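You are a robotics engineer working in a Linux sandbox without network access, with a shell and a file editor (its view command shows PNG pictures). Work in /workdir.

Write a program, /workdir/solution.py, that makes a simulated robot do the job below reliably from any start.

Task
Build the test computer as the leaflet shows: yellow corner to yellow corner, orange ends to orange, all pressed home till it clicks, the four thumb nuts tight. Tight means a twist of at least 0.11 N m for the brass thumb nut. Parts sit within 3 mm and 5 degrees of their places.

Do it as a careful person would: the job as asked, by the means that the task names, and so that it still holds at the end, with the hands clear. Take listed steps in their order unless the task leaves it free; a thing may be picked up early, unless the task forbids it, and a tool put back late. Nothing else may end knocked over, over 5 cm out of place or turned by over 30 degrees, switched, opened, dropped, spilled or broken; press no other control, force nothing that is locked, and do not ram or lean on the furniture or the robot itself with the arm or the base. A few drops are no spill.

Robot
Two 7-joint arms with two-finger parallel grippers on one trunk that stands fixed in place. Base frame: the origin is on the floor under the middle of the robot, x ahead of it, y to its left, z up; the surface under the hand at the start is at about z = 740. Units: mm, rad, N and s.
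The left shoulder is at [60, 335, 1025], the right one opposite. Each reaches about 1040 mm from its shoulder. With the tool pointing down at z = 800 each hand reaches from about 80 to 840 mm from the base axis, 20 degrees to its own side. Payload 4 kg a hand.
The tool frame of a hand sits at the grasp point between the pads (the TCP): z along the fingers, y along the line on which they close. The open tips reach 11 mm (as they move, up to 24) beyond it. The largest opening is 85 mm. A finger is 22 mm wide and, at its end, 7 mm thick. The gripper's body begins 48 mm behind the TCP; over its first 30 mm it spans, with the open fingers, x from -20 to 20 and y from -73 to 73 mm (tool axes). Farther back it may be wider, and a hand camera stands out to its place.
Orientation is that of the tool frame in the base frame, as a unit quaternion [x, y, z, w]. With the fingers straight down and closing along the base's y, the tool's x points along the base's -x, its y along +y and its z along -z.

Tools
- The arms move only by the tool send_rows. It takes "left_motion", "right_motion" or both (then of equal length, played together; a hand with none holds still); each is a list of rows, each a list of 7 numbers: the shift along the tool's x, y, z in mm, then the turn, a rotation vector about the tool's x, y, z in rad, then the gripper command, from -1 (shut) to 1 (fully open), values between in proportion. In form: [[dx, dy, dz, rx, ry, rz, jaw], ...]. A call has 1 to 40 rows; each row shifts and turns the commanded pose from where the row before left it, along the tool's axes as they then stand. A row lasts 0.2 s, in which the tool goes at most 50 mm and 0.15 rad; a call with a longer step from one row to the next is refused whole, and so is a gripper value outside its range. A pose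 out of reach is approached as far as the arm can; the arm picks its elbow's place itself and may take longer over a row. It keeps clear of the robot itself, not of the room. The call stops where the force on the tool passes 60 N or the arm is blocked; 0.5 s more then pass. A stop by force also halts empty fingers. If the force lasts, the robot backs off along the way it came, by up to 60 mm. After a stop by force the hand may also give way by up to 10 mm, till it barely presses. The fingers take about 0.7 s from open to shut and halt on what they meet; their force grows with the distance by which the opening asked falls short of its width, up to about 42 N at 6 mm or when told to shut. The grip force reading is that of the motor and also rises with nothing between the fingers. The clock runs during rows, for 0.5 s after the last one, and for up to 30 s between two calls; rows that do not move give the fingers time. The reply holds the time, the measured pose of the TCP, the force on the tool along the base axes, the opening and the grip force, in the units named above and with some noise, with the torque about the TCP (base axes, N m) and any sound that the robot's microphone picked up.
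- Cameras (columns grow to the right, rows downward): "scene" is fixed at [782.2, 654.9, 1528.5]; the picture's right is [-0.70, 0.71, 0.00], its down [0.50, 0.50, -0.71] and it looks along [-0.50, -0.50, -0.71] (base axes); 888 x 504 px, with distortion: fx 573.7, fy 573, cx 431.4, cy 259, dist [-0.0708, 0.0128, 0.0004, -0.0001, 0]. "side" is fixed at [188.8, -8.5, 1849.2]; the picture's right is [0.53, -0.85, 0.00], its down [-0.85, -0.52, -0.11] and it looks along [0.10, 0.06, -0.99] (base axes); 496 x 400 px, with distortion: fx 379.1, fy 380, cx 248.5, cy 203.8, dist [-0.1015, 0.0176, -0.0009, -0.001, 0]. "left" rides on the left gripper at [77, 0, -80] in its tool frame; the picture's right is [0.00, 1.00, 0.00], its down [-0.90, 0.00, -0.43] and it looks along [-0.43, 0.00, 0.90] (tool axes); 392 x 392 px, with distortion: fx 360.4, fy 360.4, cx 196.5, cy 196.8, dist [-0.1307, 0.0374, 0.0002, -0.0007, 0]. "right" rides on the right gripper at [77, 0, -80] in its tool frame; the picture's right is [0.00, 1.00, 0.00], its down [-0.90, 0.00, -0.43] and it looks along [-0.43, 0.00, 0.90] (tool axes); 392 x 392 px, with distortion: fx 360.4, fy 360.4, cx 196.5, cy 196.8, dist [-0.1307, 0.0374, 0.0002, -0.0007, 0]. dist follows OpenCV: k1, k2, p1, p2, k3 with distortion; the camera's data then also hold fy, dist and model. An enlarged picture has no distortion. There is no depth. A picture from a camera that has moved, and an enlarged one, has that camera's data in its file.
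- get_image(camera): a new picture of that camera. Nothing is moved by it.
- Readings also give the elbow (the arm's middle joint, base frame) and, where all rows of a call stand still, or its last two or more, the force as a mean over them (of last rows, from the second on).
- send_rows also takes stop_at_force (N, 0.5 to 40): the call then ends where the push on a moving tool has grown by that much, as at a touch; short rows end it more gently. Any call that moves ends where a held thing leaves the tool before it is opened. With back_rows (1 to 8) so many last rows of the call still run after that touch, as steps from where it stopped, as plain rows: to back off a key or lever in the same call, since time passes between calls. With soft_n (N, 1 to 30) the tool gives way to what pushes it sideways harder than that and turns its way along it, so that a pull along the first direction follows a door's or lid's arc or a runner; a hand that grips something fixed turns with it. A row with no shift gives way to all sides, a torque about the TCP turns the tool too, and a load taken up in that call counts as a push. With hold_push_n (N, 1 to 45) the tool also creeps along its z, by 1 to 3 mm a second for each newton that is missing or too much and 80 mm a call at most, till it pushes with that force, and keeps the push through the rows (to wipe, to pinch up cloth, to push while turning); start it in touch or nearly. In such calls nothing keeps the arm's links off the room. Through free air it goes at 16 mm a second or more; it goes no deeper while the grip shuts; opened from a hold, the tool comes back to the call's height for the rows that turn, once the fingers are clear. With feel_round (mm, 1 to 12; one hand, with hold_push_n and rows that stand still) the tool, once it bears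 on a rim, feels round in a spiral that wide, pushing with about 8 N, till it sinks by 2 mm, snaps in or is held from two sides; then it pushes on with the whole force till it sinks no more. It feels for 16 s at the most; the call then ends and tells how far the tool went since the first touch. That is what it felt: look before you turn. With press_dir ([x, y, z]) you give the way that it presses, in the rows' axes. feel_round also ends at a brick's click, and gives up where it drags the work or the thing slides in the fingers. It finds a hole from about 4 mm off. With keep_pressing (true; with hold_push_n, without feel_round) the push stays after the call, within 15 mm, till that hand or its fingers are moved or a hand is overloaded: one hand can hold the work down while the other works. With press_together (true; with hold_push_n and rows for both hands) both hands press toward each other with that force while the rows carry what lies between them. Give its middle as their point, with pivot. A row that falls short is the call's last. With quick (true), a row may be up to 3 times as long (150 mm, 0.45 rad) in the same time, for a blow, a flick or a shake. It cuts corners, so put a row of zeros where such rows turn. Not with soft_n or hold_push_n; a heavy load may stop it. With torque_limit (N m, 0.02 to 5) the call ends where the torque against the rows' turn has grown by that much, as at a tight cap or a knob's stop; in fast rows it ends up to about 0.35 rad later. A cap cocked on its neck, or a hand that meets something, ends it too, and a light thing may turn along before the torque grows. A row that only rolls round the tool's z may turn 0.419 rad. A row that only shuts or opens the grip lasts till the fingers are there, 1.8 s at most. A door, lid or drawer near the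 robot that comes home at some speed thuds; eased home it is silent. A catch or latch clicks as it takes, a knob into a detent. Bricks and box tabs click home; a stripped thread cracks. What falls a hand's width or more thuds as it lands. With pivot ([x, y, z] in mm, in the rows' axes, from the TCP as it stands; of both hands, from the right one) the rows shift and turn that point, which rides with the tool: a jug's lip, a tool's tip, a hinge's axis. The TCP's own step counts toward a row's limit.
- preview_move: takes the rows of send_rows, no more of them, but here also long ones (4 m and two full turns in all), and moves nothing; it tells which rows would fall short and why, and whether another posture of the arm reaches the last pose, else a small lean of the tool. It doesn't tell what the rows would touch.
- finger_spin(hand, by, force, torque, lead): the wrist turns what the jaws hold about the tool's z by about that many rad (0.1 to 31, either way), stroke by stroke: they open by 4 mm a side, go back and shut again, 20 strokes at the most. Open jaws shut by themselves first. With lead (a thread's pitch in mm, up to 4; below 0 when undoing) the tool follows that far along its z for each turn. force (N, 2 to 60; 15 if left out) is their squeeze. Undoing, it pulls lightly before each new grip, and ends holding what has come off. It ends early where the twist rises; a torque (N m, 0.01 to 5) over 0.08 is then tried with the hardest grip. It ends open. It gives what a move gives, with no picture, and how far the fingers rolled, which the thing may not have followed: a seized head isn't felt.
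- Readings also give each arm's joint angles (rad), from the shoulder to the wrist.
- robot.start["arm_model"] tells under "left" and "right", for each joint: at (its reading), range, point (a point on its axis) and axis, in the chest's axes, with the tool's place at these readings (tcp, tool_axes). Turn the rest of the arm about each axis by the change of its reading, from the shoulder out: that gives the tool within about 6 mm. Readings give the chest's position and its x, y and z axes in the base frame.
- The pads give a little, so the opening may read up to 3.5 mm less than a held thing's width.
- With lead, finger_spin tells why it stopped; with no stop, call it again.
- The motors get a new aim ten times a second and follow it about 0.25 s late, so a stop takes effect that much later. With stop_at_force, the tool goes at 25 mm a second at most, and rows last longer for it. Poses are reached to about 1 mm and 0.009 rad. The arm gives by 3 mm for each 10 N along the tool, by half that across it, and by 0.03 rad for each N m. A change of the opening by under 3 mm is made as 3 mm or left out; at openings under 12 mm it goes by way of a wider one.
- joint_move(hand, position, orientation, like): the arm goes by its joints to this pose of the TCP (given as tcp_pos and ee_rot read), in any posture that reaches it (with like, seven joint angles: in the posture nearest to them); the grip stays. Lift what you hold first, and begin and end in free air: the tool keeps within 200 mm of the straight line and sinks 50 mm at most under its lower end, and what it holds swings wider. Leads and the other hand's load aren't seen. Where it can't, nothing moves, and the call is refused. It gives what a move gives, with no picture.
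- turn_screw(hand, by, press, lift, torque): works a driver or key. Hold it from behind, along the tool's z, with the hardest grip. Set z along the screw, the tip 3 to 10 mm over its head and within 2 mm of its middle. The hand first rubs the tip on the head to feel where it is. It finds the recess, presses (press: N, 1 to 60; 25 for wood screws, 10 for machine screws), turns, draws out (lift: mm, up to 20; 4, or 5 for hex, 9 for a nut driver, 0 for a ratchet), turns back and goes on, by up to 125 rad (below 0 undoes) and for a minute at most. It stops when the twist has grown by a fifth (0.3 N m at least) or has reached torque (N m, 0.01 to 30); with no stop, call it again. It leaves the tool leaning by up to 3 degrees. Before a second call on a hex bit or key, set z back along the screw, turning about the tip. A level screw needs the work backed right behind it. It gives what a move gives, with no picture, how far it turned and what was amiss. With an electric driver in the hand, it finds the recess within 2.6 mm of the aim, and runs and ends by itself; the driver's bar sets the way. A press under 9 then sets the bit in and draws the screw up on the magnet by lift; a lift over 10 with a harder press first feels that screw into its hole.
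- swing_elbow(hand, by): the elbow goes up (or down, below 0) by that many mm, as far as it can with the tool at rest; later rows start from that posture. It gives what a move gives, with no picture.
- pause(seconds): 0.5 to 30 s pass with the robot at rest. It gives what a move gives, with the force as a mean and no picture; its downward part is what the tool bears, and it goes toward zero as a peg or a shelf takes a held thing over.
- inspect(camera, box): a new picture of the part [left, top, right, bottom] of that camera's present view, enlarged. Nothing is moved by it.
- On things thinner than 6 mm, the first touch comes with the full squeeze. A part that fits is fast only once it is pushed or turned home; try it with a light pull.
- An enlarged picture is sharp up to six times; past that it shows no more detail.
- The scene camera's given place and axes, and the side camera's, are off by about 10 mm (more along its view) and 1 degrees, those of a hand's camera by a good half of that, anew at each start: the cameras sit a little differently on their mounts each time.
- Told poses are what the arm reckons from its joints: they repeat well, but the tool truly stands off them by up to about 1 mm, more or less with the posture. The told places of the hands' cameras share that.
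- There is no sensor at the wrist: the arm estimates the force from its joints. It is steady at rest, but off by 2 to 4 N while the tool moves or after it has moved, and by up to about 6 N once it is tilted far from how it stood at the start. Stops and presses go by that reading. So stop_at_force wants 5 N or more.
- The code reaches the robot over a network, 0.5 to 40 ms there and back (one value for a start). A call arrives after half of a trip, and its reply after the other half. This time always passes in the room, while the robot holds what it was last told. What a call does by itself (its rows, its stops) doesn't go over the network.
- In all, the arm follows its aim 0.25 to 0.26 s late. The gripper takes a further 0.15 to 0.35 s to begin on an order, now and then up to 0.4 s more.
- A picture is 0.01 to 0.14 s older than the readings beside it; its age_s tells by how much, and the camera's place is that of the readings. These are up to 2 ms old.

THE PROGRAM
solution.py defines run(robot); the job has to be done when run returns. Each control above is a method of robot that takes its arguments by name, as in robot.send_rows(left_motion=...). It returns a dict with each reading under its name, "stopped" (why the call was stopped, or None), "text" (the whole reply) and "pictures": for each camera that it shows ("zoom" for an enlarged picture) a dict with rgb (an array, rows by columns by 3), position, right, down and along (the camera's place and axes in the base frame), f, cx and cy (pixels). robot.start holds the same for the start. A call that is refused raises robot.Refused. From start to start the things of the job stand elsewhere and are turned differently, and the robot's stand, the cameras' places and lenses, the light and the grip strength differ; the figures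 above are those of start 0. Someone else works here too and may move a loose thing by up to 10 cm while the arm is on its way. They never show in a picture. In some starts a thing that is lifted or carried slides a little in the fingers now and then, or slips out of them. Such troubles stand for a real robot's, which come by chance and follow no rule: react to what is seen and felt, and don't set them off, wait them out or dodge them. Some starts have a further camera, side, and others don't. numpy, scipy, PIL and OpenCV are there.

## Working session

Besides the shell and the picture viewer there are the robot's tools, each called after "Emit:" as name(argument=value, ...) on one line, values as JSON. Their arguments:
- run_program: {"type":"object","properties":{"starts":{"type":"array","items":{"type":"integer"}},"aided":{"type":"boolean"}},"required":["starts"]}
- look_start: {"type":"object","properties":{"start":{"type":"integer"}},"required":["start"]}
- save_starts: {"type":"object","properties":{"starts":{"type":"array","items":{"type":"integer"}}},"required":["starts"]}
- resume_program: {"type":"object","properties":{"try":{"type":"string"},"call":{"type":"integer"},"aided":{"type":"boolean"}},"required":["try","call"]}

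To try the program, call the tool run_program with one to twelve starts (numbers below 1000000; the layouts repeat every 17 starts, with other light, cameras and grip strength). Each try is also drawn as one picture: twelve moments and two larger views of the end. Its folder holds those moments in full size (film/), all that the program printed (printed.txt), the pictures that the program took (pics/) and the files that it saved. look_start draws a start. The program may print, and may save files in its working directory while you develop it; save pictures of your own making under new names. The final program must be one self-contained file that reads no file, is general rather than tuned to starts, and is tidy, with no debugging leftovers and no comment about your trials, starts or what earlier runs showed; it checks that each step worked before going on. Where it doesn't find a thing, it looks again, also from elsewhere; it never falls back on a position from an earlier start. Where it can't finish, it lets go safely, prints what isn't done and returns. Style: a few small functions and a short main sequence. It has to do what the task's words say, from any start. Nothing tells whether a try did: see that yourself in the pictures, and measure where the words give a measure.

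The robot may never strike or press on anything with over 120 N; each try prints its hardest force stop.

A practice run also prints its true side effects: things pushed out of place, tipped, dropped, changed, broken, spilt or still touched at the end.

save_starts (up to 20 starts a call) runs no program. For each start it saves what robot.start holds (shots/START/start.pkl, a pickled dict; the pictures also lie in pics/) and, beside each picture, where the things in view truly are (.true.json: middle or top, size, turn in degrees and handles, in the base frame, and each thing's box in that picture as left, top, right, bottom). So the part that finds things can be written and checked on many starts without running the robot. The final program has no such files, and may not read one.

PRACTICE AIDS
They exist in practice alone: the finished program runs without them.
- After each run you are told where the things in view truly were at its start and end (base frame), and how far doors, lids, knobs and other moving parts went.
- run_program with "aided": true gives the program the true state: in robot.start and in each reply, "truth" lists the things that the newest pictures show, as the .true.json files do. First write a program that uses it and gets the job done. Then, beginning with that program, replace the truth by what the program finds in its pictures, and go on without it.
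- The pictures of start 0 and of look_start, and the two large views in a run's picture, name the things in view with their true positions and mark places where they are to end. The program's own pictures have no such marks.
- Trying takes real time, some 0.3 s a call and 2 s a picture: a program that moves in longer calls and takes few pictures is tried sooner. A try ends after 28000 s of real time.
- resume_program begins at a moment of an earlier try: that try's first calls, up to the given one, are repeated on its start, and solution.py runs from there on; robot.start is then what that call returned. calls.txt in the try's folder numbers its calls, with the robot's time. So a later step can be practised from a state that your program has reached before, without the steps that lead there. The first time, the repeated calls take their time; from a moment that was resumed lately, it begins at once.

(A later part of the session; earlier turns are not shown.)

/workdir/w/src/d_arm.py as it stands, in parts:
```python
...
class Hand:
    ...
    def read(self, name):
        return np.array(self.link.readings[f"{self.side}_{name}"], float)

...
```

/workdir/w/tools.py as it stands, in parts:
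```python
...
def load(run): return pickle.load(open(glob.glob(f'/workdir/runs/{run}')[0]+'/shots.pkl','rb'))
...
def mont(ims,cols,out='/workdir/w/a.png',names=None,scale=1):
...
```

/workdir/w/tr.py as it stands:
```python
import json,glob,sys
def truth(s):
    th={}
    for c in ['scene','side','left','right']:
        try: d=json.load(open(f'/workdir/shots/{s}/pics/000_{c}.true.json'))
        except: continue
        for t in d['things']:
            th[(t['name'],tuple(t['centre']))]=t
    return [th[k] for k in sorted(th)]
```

View /workdir/w/a.png

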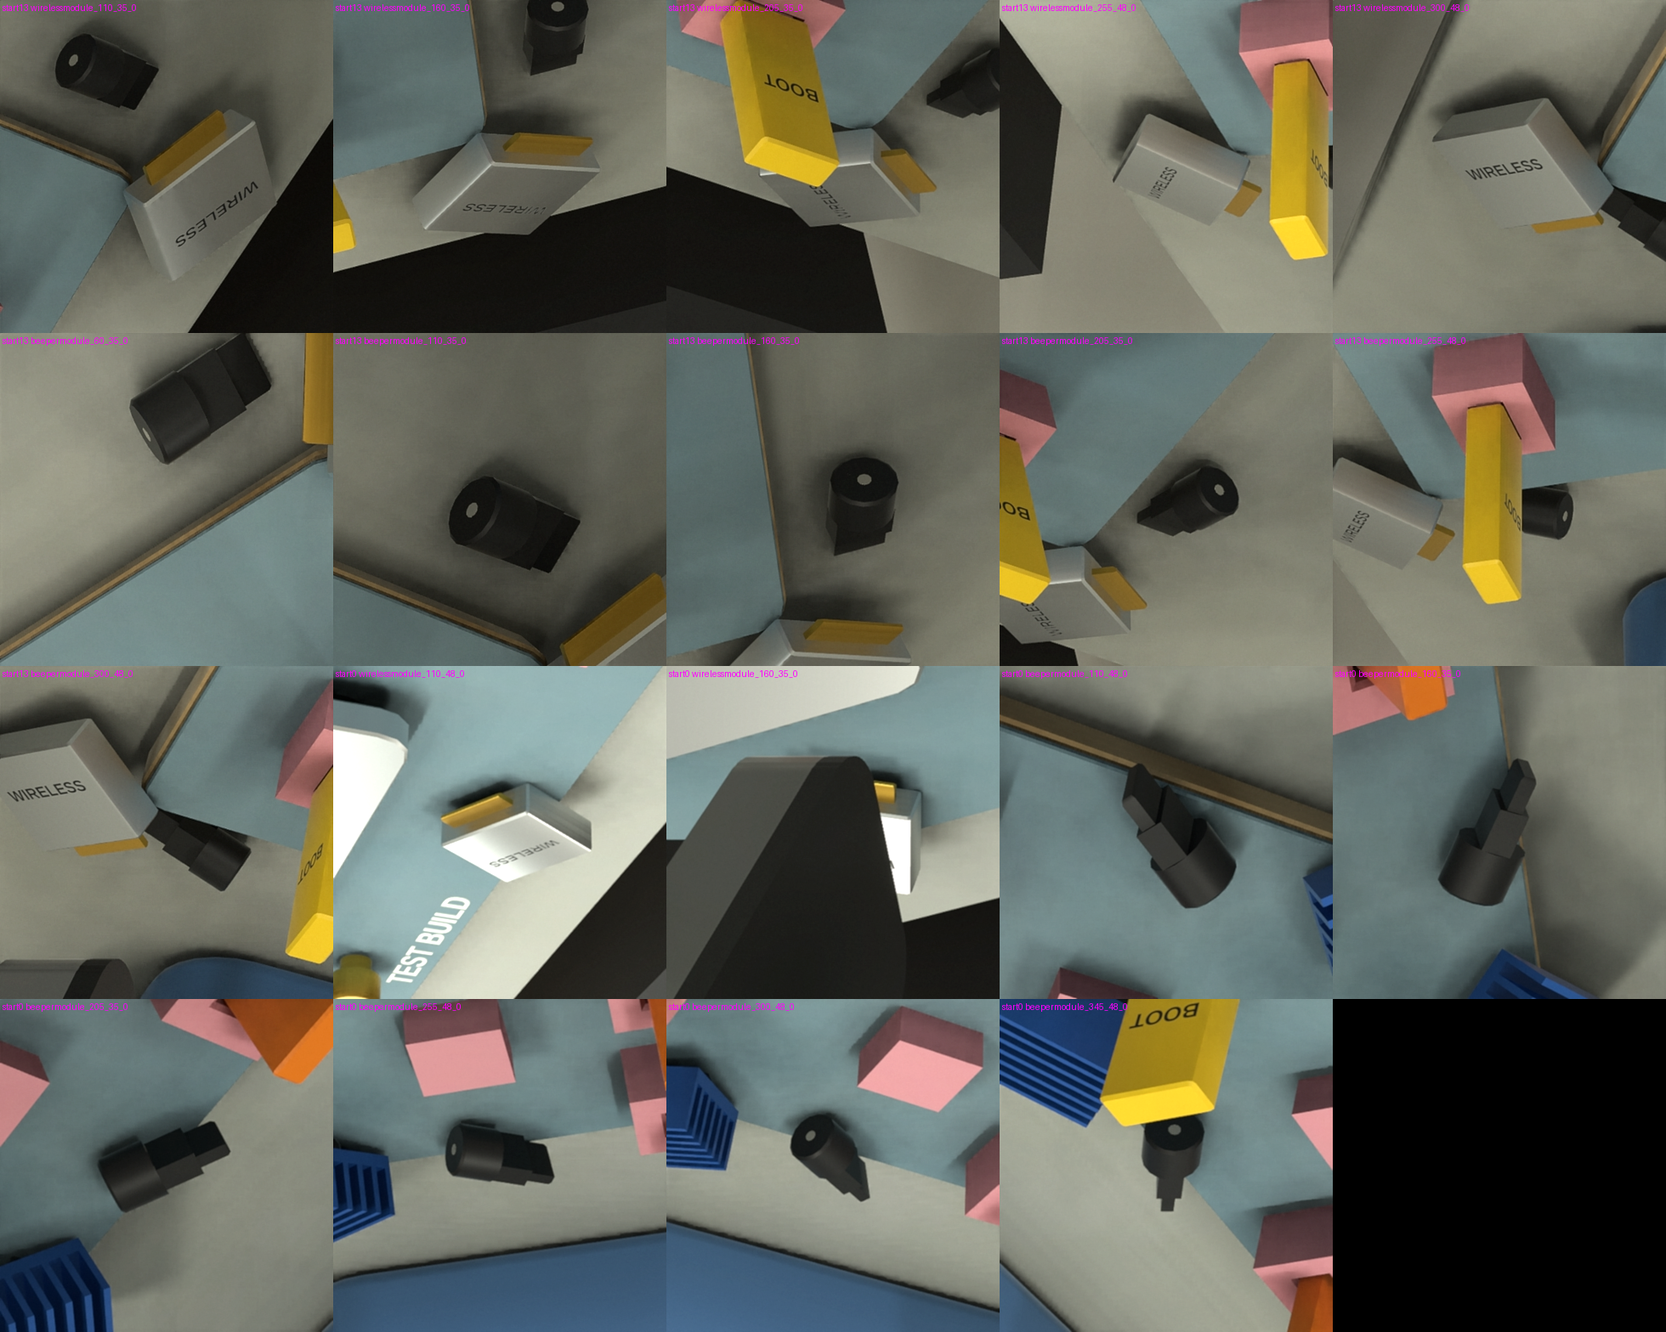

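```bash
cd /workdir; python3 - <<'E'
exec(open('/workdir/w/tools.py').read())
ims=[];nm=[]
for r in ('010_start1','010_start2','010_start4','010_start15'):
    S=load(r)
    for k in S:
        if k.startswith('all'): ims.append(np.clip(S[k]['rgb']*1.1,0,255).astype(np.uint8)); nm.append(r[4:]+' '+k)
mont(ims,5,names=nm,scale=0.95)
from tr import truth
E
cd w; python3 - <<'E'
from tr import truth
import numpy as np
off={0:(0,0),3:(0,0),11:(0,0),4:(0,-150),5:(0,-150),6:(0,-150),15:(0,-150),16:(0,-200),9:(150,-350),12:(150,-450)}
print(truth(0)[0])
for s in range(17):
    o=np.array((398.2,117.1,778.2))+(off.get(s,(0,-100))+(0,))
    print(s,' | '.join('%s %s %s'%(t['name'].split()[-2][:4] if 'module' in t['name'] else t['name'].split()[-1][:4],np.round(np.array(t['centre'])-o).astype(int).tolist(),t.get('tilt',t.get('tilt_deg',''))) for t in truth(s) if any(k in t['name'] for k in ('nut','wirel','beep','sink'))).replace(', ',','))
E
```

```text
{'name': 'beeper module', 'centre': [338.0, -299.0, 757.0], 'size': [12.0, 12.0, 24.0], 'yaw': 58.0, 'tilt': 90, 'foot_top_z': [750.0, 764.0], 'box': [40, -3, 57, 23]}
0 beep [-60,-416,-21] 90 | nut [-144,377,-20] 0 | nut [-135,9,-20] 0 | nut [-85,264,-20] 0 | nut [-2,396,-20] 0 | sink [-108,-418,-21] 15 | wire [-149,-95,-23] 90
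1 beep [-168,-237,-27] 124 | nut [-181,278,-30] 90 | nut [-146,184,-20] 0 | nut [-118,276,-20] 0 | nut [-80,360,-20] 0 | sink [-62,-372,-13] 0 | wire [-138,-143,-23] 90
2 beep [-177,-278,-32] 90 | nut [-137,239,-20] 0 | nut [-85,214,-20] 0 | nut [-69,322,-20] 0 | nut [-59,254,-20] 0 | sink [-60,-399,-17] 16 | wire [-159,-183,-23] 90
3 beep [-136,-296,-21] 90 | nut [-181,-52,-30] 90 | nut [-158,334,-20] 0 | nut [-92,283,-20] 0 | nut [-70,231,-20] 0 | sink [-60,-425,-23] 32 | wire [-169,-350,-27] 90
4 nut [-169,304,-31] 0 | nut [-143,175,-20] 0 | nut [-131,273,-20] 0 | nut [-70,277,-20] 0 | sink [-91,-374,-17] 21 | wire [-151,-225,-23] 90
5 beep [-170,-85,-32] 90 | nut [-175,255,-30] 90 | nut [-120,259,-20] 0 | nut [-78,360,-20] 0 | nut [-72,176,-20] 0 | sink [-134,-439,-27] 32 | wire [-154,-301,-23] 90
6 beep [-142,-412,-21] 90 | nut [-185,84,-30] 90 | nut [-159,252,-20] 0 | nut [-143,317,-20] 0 | nut [-75,332,-20] 0 | sink [-142,-93,-18] 0 | wire [-170,-360,-27] 93
7 beep [-174,-319,-26] 180 | nut [-142,262,-20] 0 | nut [-128,397,-20] 0 | nut [-100,183,-20] 0 | nut [-91,374,-20] 0 | sink [-94,-373,-18] 0 | wire [-172,-159,-27] 70
8 beep [-159,-350,-21] 90 | nut [-82,295,-20] 0 | nut [-71,390,-20] 0 | nut [-1,408,-30] 58 | nut [178,37,-20] 0 | sink [-62,-372,-13] 0 | wire [-164,-106,-24] 107
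9 beep [-103,-375,-21] 90 | nut [-171,279,-31] 0 | nut [-144,186,-20] 0 | nut [-143,361,-20] 0 | nut [-86,397,-20] 0 | sink [-165,-426,-24] 24 | wire [-164,-259,-24] 112
10 beep [-129,-148,-21] 90 | nut [-151,-13,-20] 0 | nut [-151,373,-20] 0 | nut [-62,284,-20] 0 | nut [-61,367,-20] 0 | sink [-94,-414,-18] 0 | wire [-44,-432,-27] 90
11 beep [-103,-344,-21] 90 | nut [-144,328,-20] 0 | nut [-140,208,-20] 0 | nut [-107,380,-20] 0 | nut [-75,281,-20] 0 | sink [-131,-407,-18] 0 | wire [-169,-278,-26] 75
12 beep [-151,-436,-26] 180 | nut [-156,293,-20] 0 | nut [-138,250,-20] 0 | nut [-68,392,-20] 0 | nut [152,76,-20] 0 | sink [-87,-431,-24] 25 | wire [-164,-164,-24] 112
13 beep [-141,-439,-33] 71 | nut [-158,349,-20] 0 | nut [-142,259,-20] 0 | nut [-130,115,-20] 0 | nut [-101,264,-20] 0 | sink [-62,-372,-13] 0 | wire [-172,-425,-26] 106
14 beep [-169,-125,-32] 90 | nut [-157,392,-20] 0 | nut [-140,75,-20] 0 | nut [-133,249,-20] 0 | nut [-64,336,-20] 0 | sink [-62,-372,-13] 0 | wire [-145,-162,-23] 90
15 beep [-25,-456,-32] 90 | nut [-158,85,-20] 0 | nut [-157,235,-20] 0 | nut [-109,327,-20] 0 | nut [-65,305,-20] 0 | sink [-74,-424,-22] 39 | wire [-167,-215,-26] 79
16 beep [-149,-404,-21] 90 | nut [-188,295,-30] 90 | nut [-156,137,-20] 0 | nut [-81,373,-20] 0 | nut [-56,273,-20] 0 | sink [-172,-297,-27] 31 | wire [-179,-213,-34] 90Traceback (most recent call last):
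  File "<stdin>", line 8, in <module>
ModuleNotFoundError: No module named 'tr'
```

View /workdir/w/a.png

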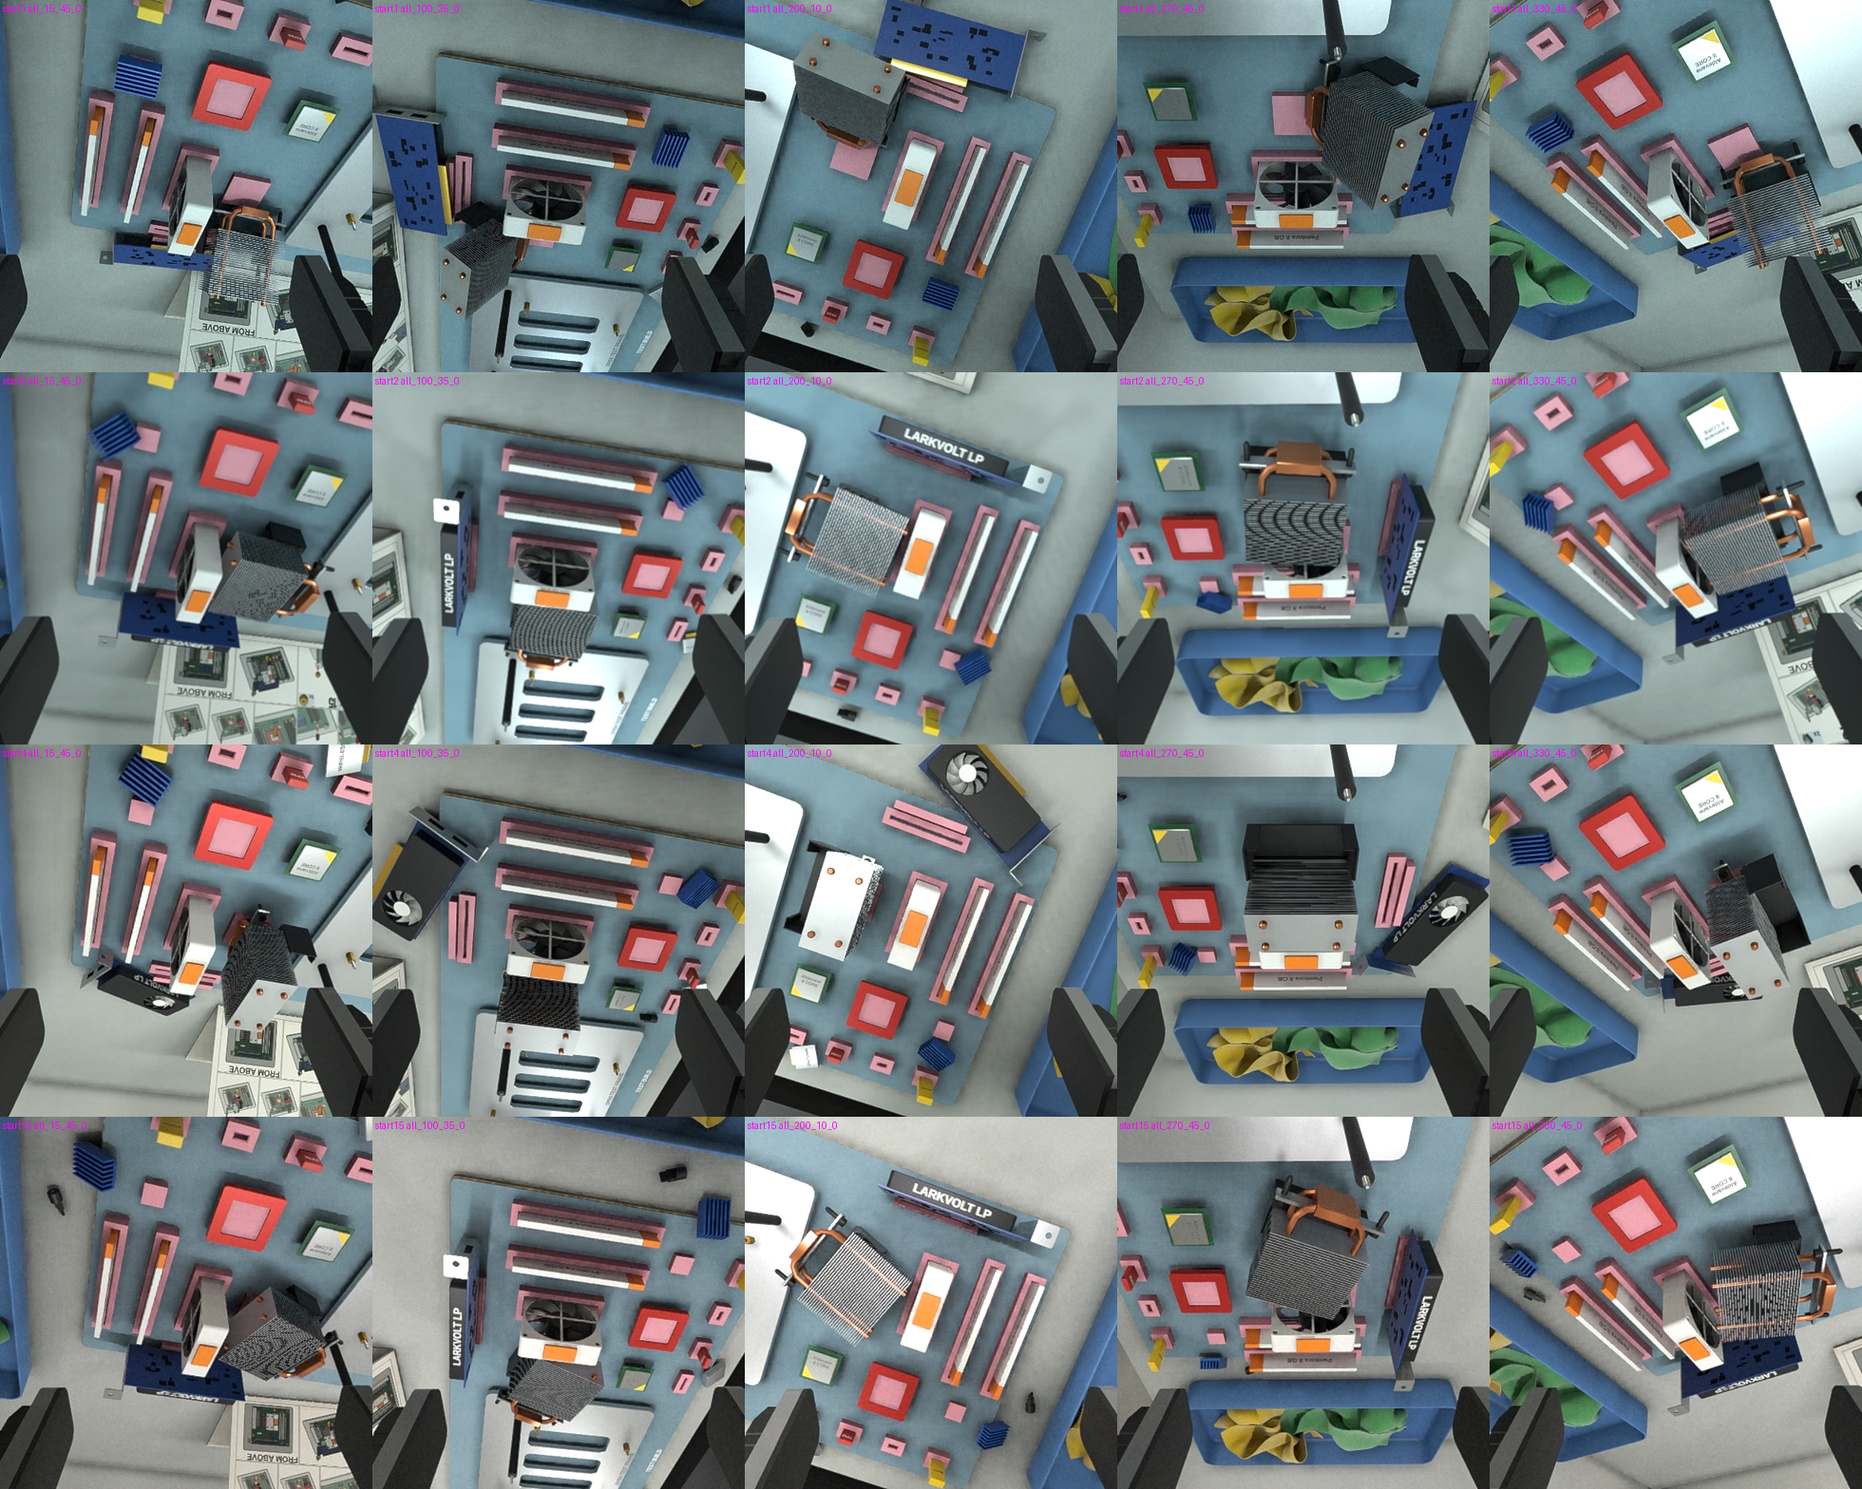

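```bash
cd /workdir
cat > w/t10.py <<'E'
exec(open('/workdir/w/tools.py').read())
PAL = {"red": ((-14, 9), (0.6, 1), (0.15, 9)), "orange": ((10, 32), (0.5, 1), (0.2, 9)), "gold": ((33, 62), (0.52, 1), (0.2, 9)),
       "green": ((100, 172), (0.35, 1), (0.1, 9)), "blue": ((208, 250), (0.55, 1), (0.08, 9)), "teal": ((165, 215), (0.14, 0.5), (0.35, 9)),
       "pink": ((-35, 12), (0.2, 0.58), (0.4, 9)), "black": ((-60, 300), (0, 0.5), (0, 0.4)), "pale": ((-60, 300), (0, 0.16), (0.45, 9))}
SHOW=[(255,0,0),(255,128,0),(255,255,0),(0,255,0),(0,0,255),(0,120,120),(255,150,200),(60,0,60),(200,200,200)]
def classes(rgb):
    h,s,v=cv2.split(cv2.cvtColor(cv2.GaussianBlur(rgb.astype(np.float32),(0,0),0.9),cv2.COLOR_RGB2HSV))
    hsv=[(h+60)%360-60,s,v/np.percentile(v,70)]
    out=np.zeros(rgb.shape,np.uint8)
    for c,r in zip(SHOW[::-1],list(PAL.values())[::-1]):
        out[np.all([(a>=lo)&(a<=hi) for a,(lo,hi) in zip(hsv,r)],0)]=c
    return out
ims=[]
for r,ks in (('010_start1',['all_200_10_0']),('010_start2',['all_200_10_0']),('010_start4',['all_100_35_0']),('010_start15',['all_15_45_0']),('009_start13',['wirelessmodule_110_35_0','beepermodule_255_48_0']),('009_start0',['beepermodule_205_35_0','wirelessmodule_110_48_0']),('009_start33',['mbL_20_0_0']),('009_start50',['mbR_60_50_0'])):
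    S=load(r)
    for k in ks: ims+= [S[k]['rgb'],classes(S[k]['rgb'])]
mont(ims,4,scale=0.9)
E
python3 w/t10.py
```

```text
(no output)
```

View /workdir/w/a.png

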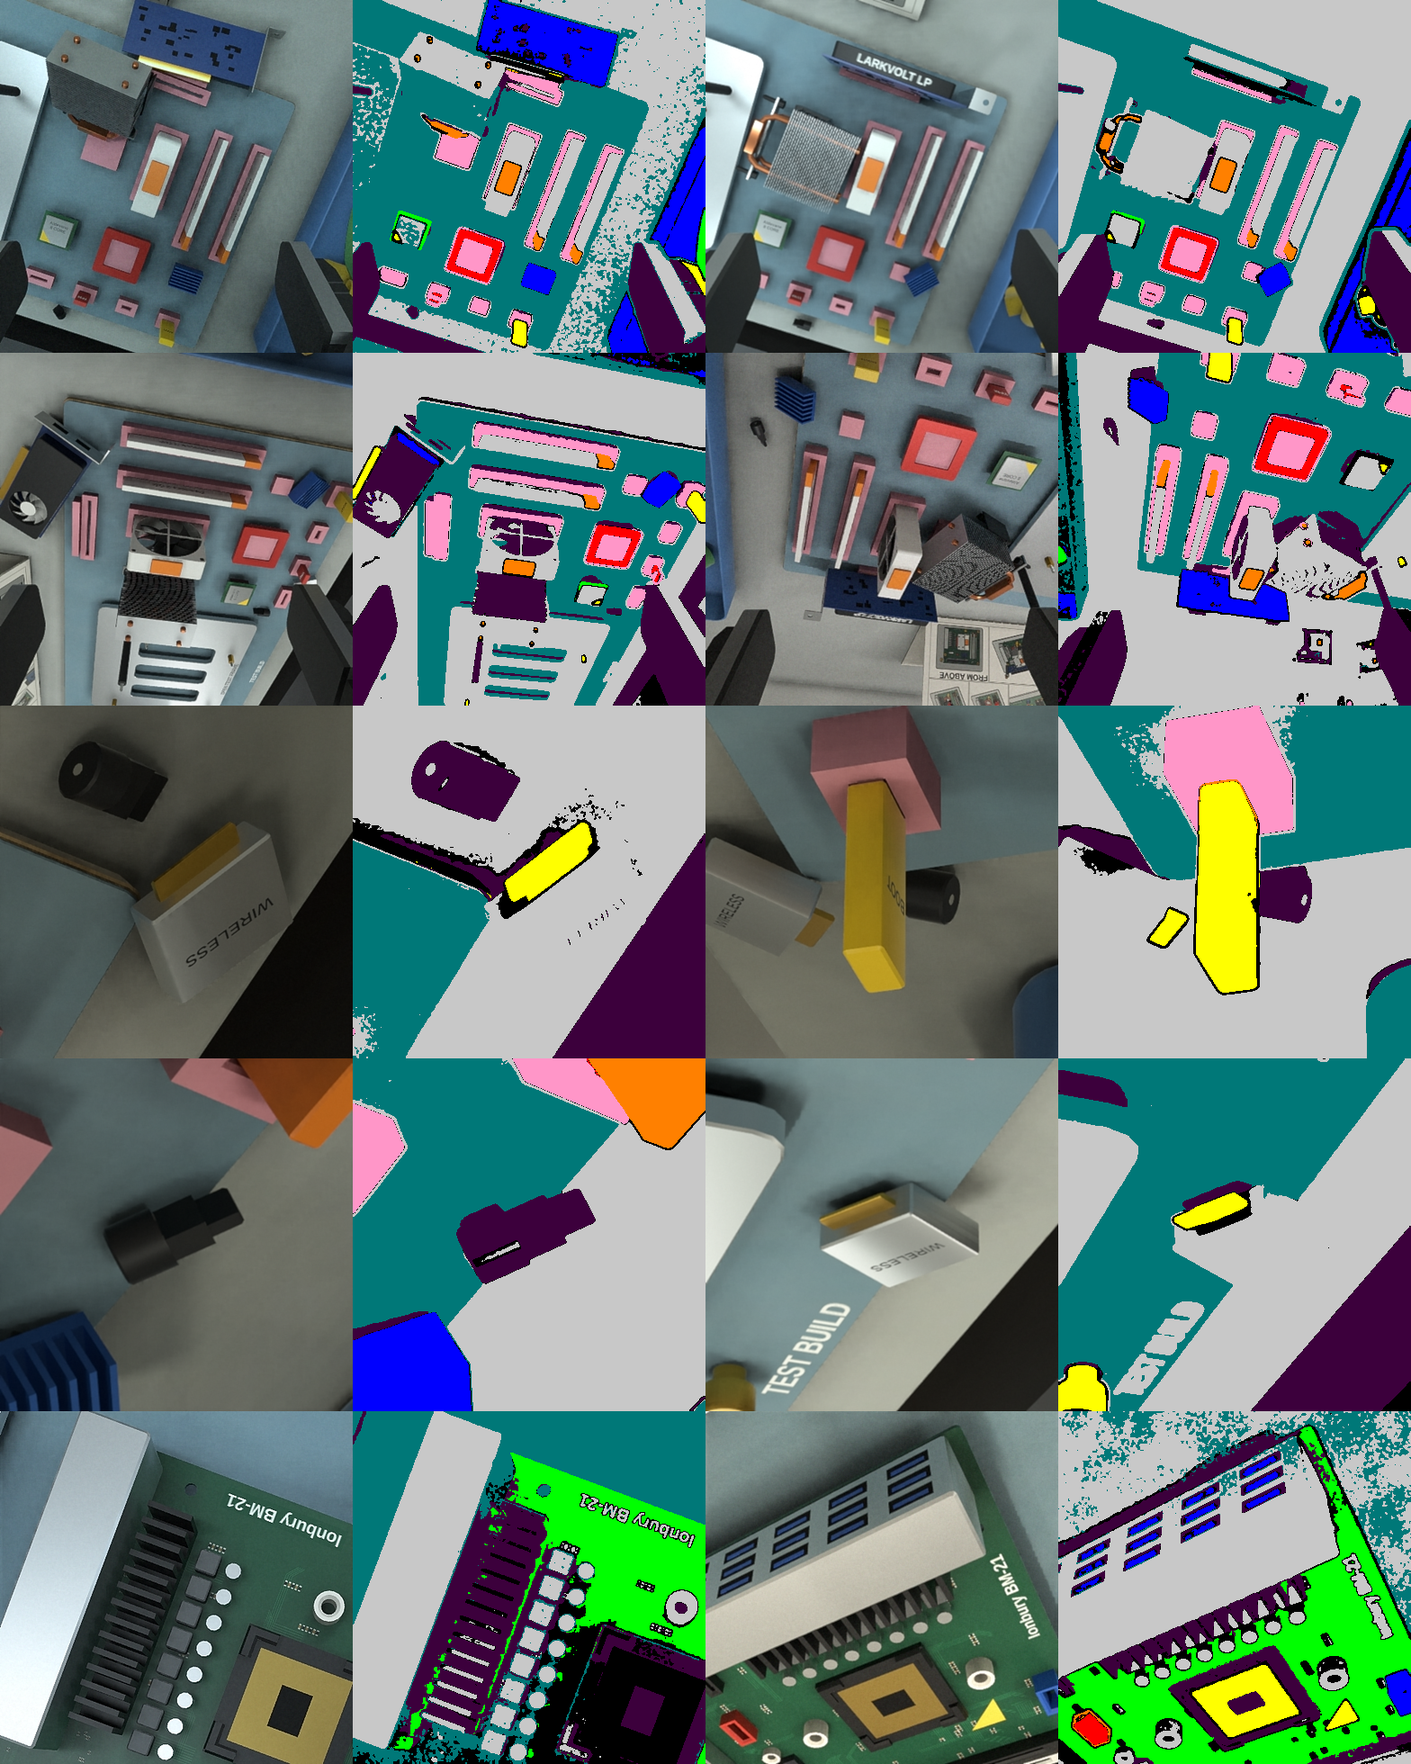

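```bash
cd /workdir; cat > w/t11.py <<'E'
exec(open('/workdir/w/tools.py').read())
ims=[]
for s in range(17):
    st=pickle.load(open(f'/workdir/shots/{s}/start.pkl','rb'))
    out=[]
    for c in ('left','right'):
        im=st['pictures'][c]['rgb'].astype(float)
        f=np.r_[im[345:385,5:35].reshape(-1,3),im[345:385,-35:-5].reshape(-1,3)].mean(0)
        hsv=cv2.cvtColor(im.astype(np.float32),cv2.COLOR_RGB2HSV)
        g=im[(hsv[...,1]<0.2)&(hsv[...,2]>60)&(hsv[...,2]<240)].mean(0)
        out+=[f/f.mean(),round(f.mean()),g/g.mean()]
        if s<8: ims.append(im.astype(np.uint8))
    print(s,*out)
mont(ims,6,scale=0.6)
E
python3 w/t11.py
```

```text
0 [1.   1.06 0.94] 27 [0.99 1.04 0.97] [1.04 1.04 0.92] 26 [0.99 1.04 0.97]
1 [1.03 1.05 0.92] 38 [1.01 1.05 0.95] [0.9  1.06 1.04] 48 [0.92 1.05 1.03]
2 [0.95 1.04 1.01] 30 [0.96 1.03 1.01] [0.93 1.05 1.02] 30 [0.95 1.04 1.02]
3 [0.95 1.03 1.02] 32 [0.96 1.02 1.02] [0.87 1.04 1.09] 26 [0.91 1.02 1.06]
4 [0.97 1.04 0.99] 22 [0.98 1.03 0.99] [0.99 1.03 0.98] 28 [0.99 1.03 0.98]
5 [1.   1.01 0.99] 33 [0.99 1.01 1.  ] [1.   1.02 0.98] 32 [1.   1.02 0.99]
6 [1.   1.03 0.97] 44 [0.99 1.03 0.98] [0.98 1.03 0.99] 39 [0.98 1.03 0.99]
7 [0.98 1.03 0.99] 34 [0.98 1.02 1.  ] [0.97 1.03 1.  ] 38 [0.97 1.02 1.01]
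8 [0.91 1.03 1.06] 28 [0.94 1.02 1.04] [0.92 1.03 1.05] 32 [0.94 1.02 1.04]
9 [0.95 1.05 1.  ] 48 [0.95 1.04 1.01] [0.96 1.03 1.01] 28 [0.97 1.02 1.01]
10 [1.   1.01 0.99] 29 [0.99 1.01 0.99] [1.03 1.01 0.96] 25 [1.01 1.01 0.98]
11 [1.12 1.01 0.87] 29 [1.05 1.01 0.94] [1.05 1.02 0.93] 35 [1.   1.02 0.97]
12 [1.03 1.02 0.95] 51 [0.99 1.03 0.98] [0.95 1.01 1.04] 42 [0.97 1.03 0.99]
13 [0.98 1.05 0.97] 30 [0.98 1.04 0.98] [1.05 1.04 0.9 ] 29 [1.03 1.04 0.93]
14 [1.04 1.03 0.93] 23 [1.01 1.02 0.97] [0.98 1.05 0.97] 43 [0.98 1.04 0.98]
15 [1.02 1.02 0.95] 42 [1.   1.01 0.99] [1.01 1.02 0.97] 41 [1.   1.01 0.98]
16 [0.98 1.03 0.99] 52 [0.97 1.02 1.  ] [0.99 1.02 1.  ] 31 [0.98 1.02 1.  ]
```

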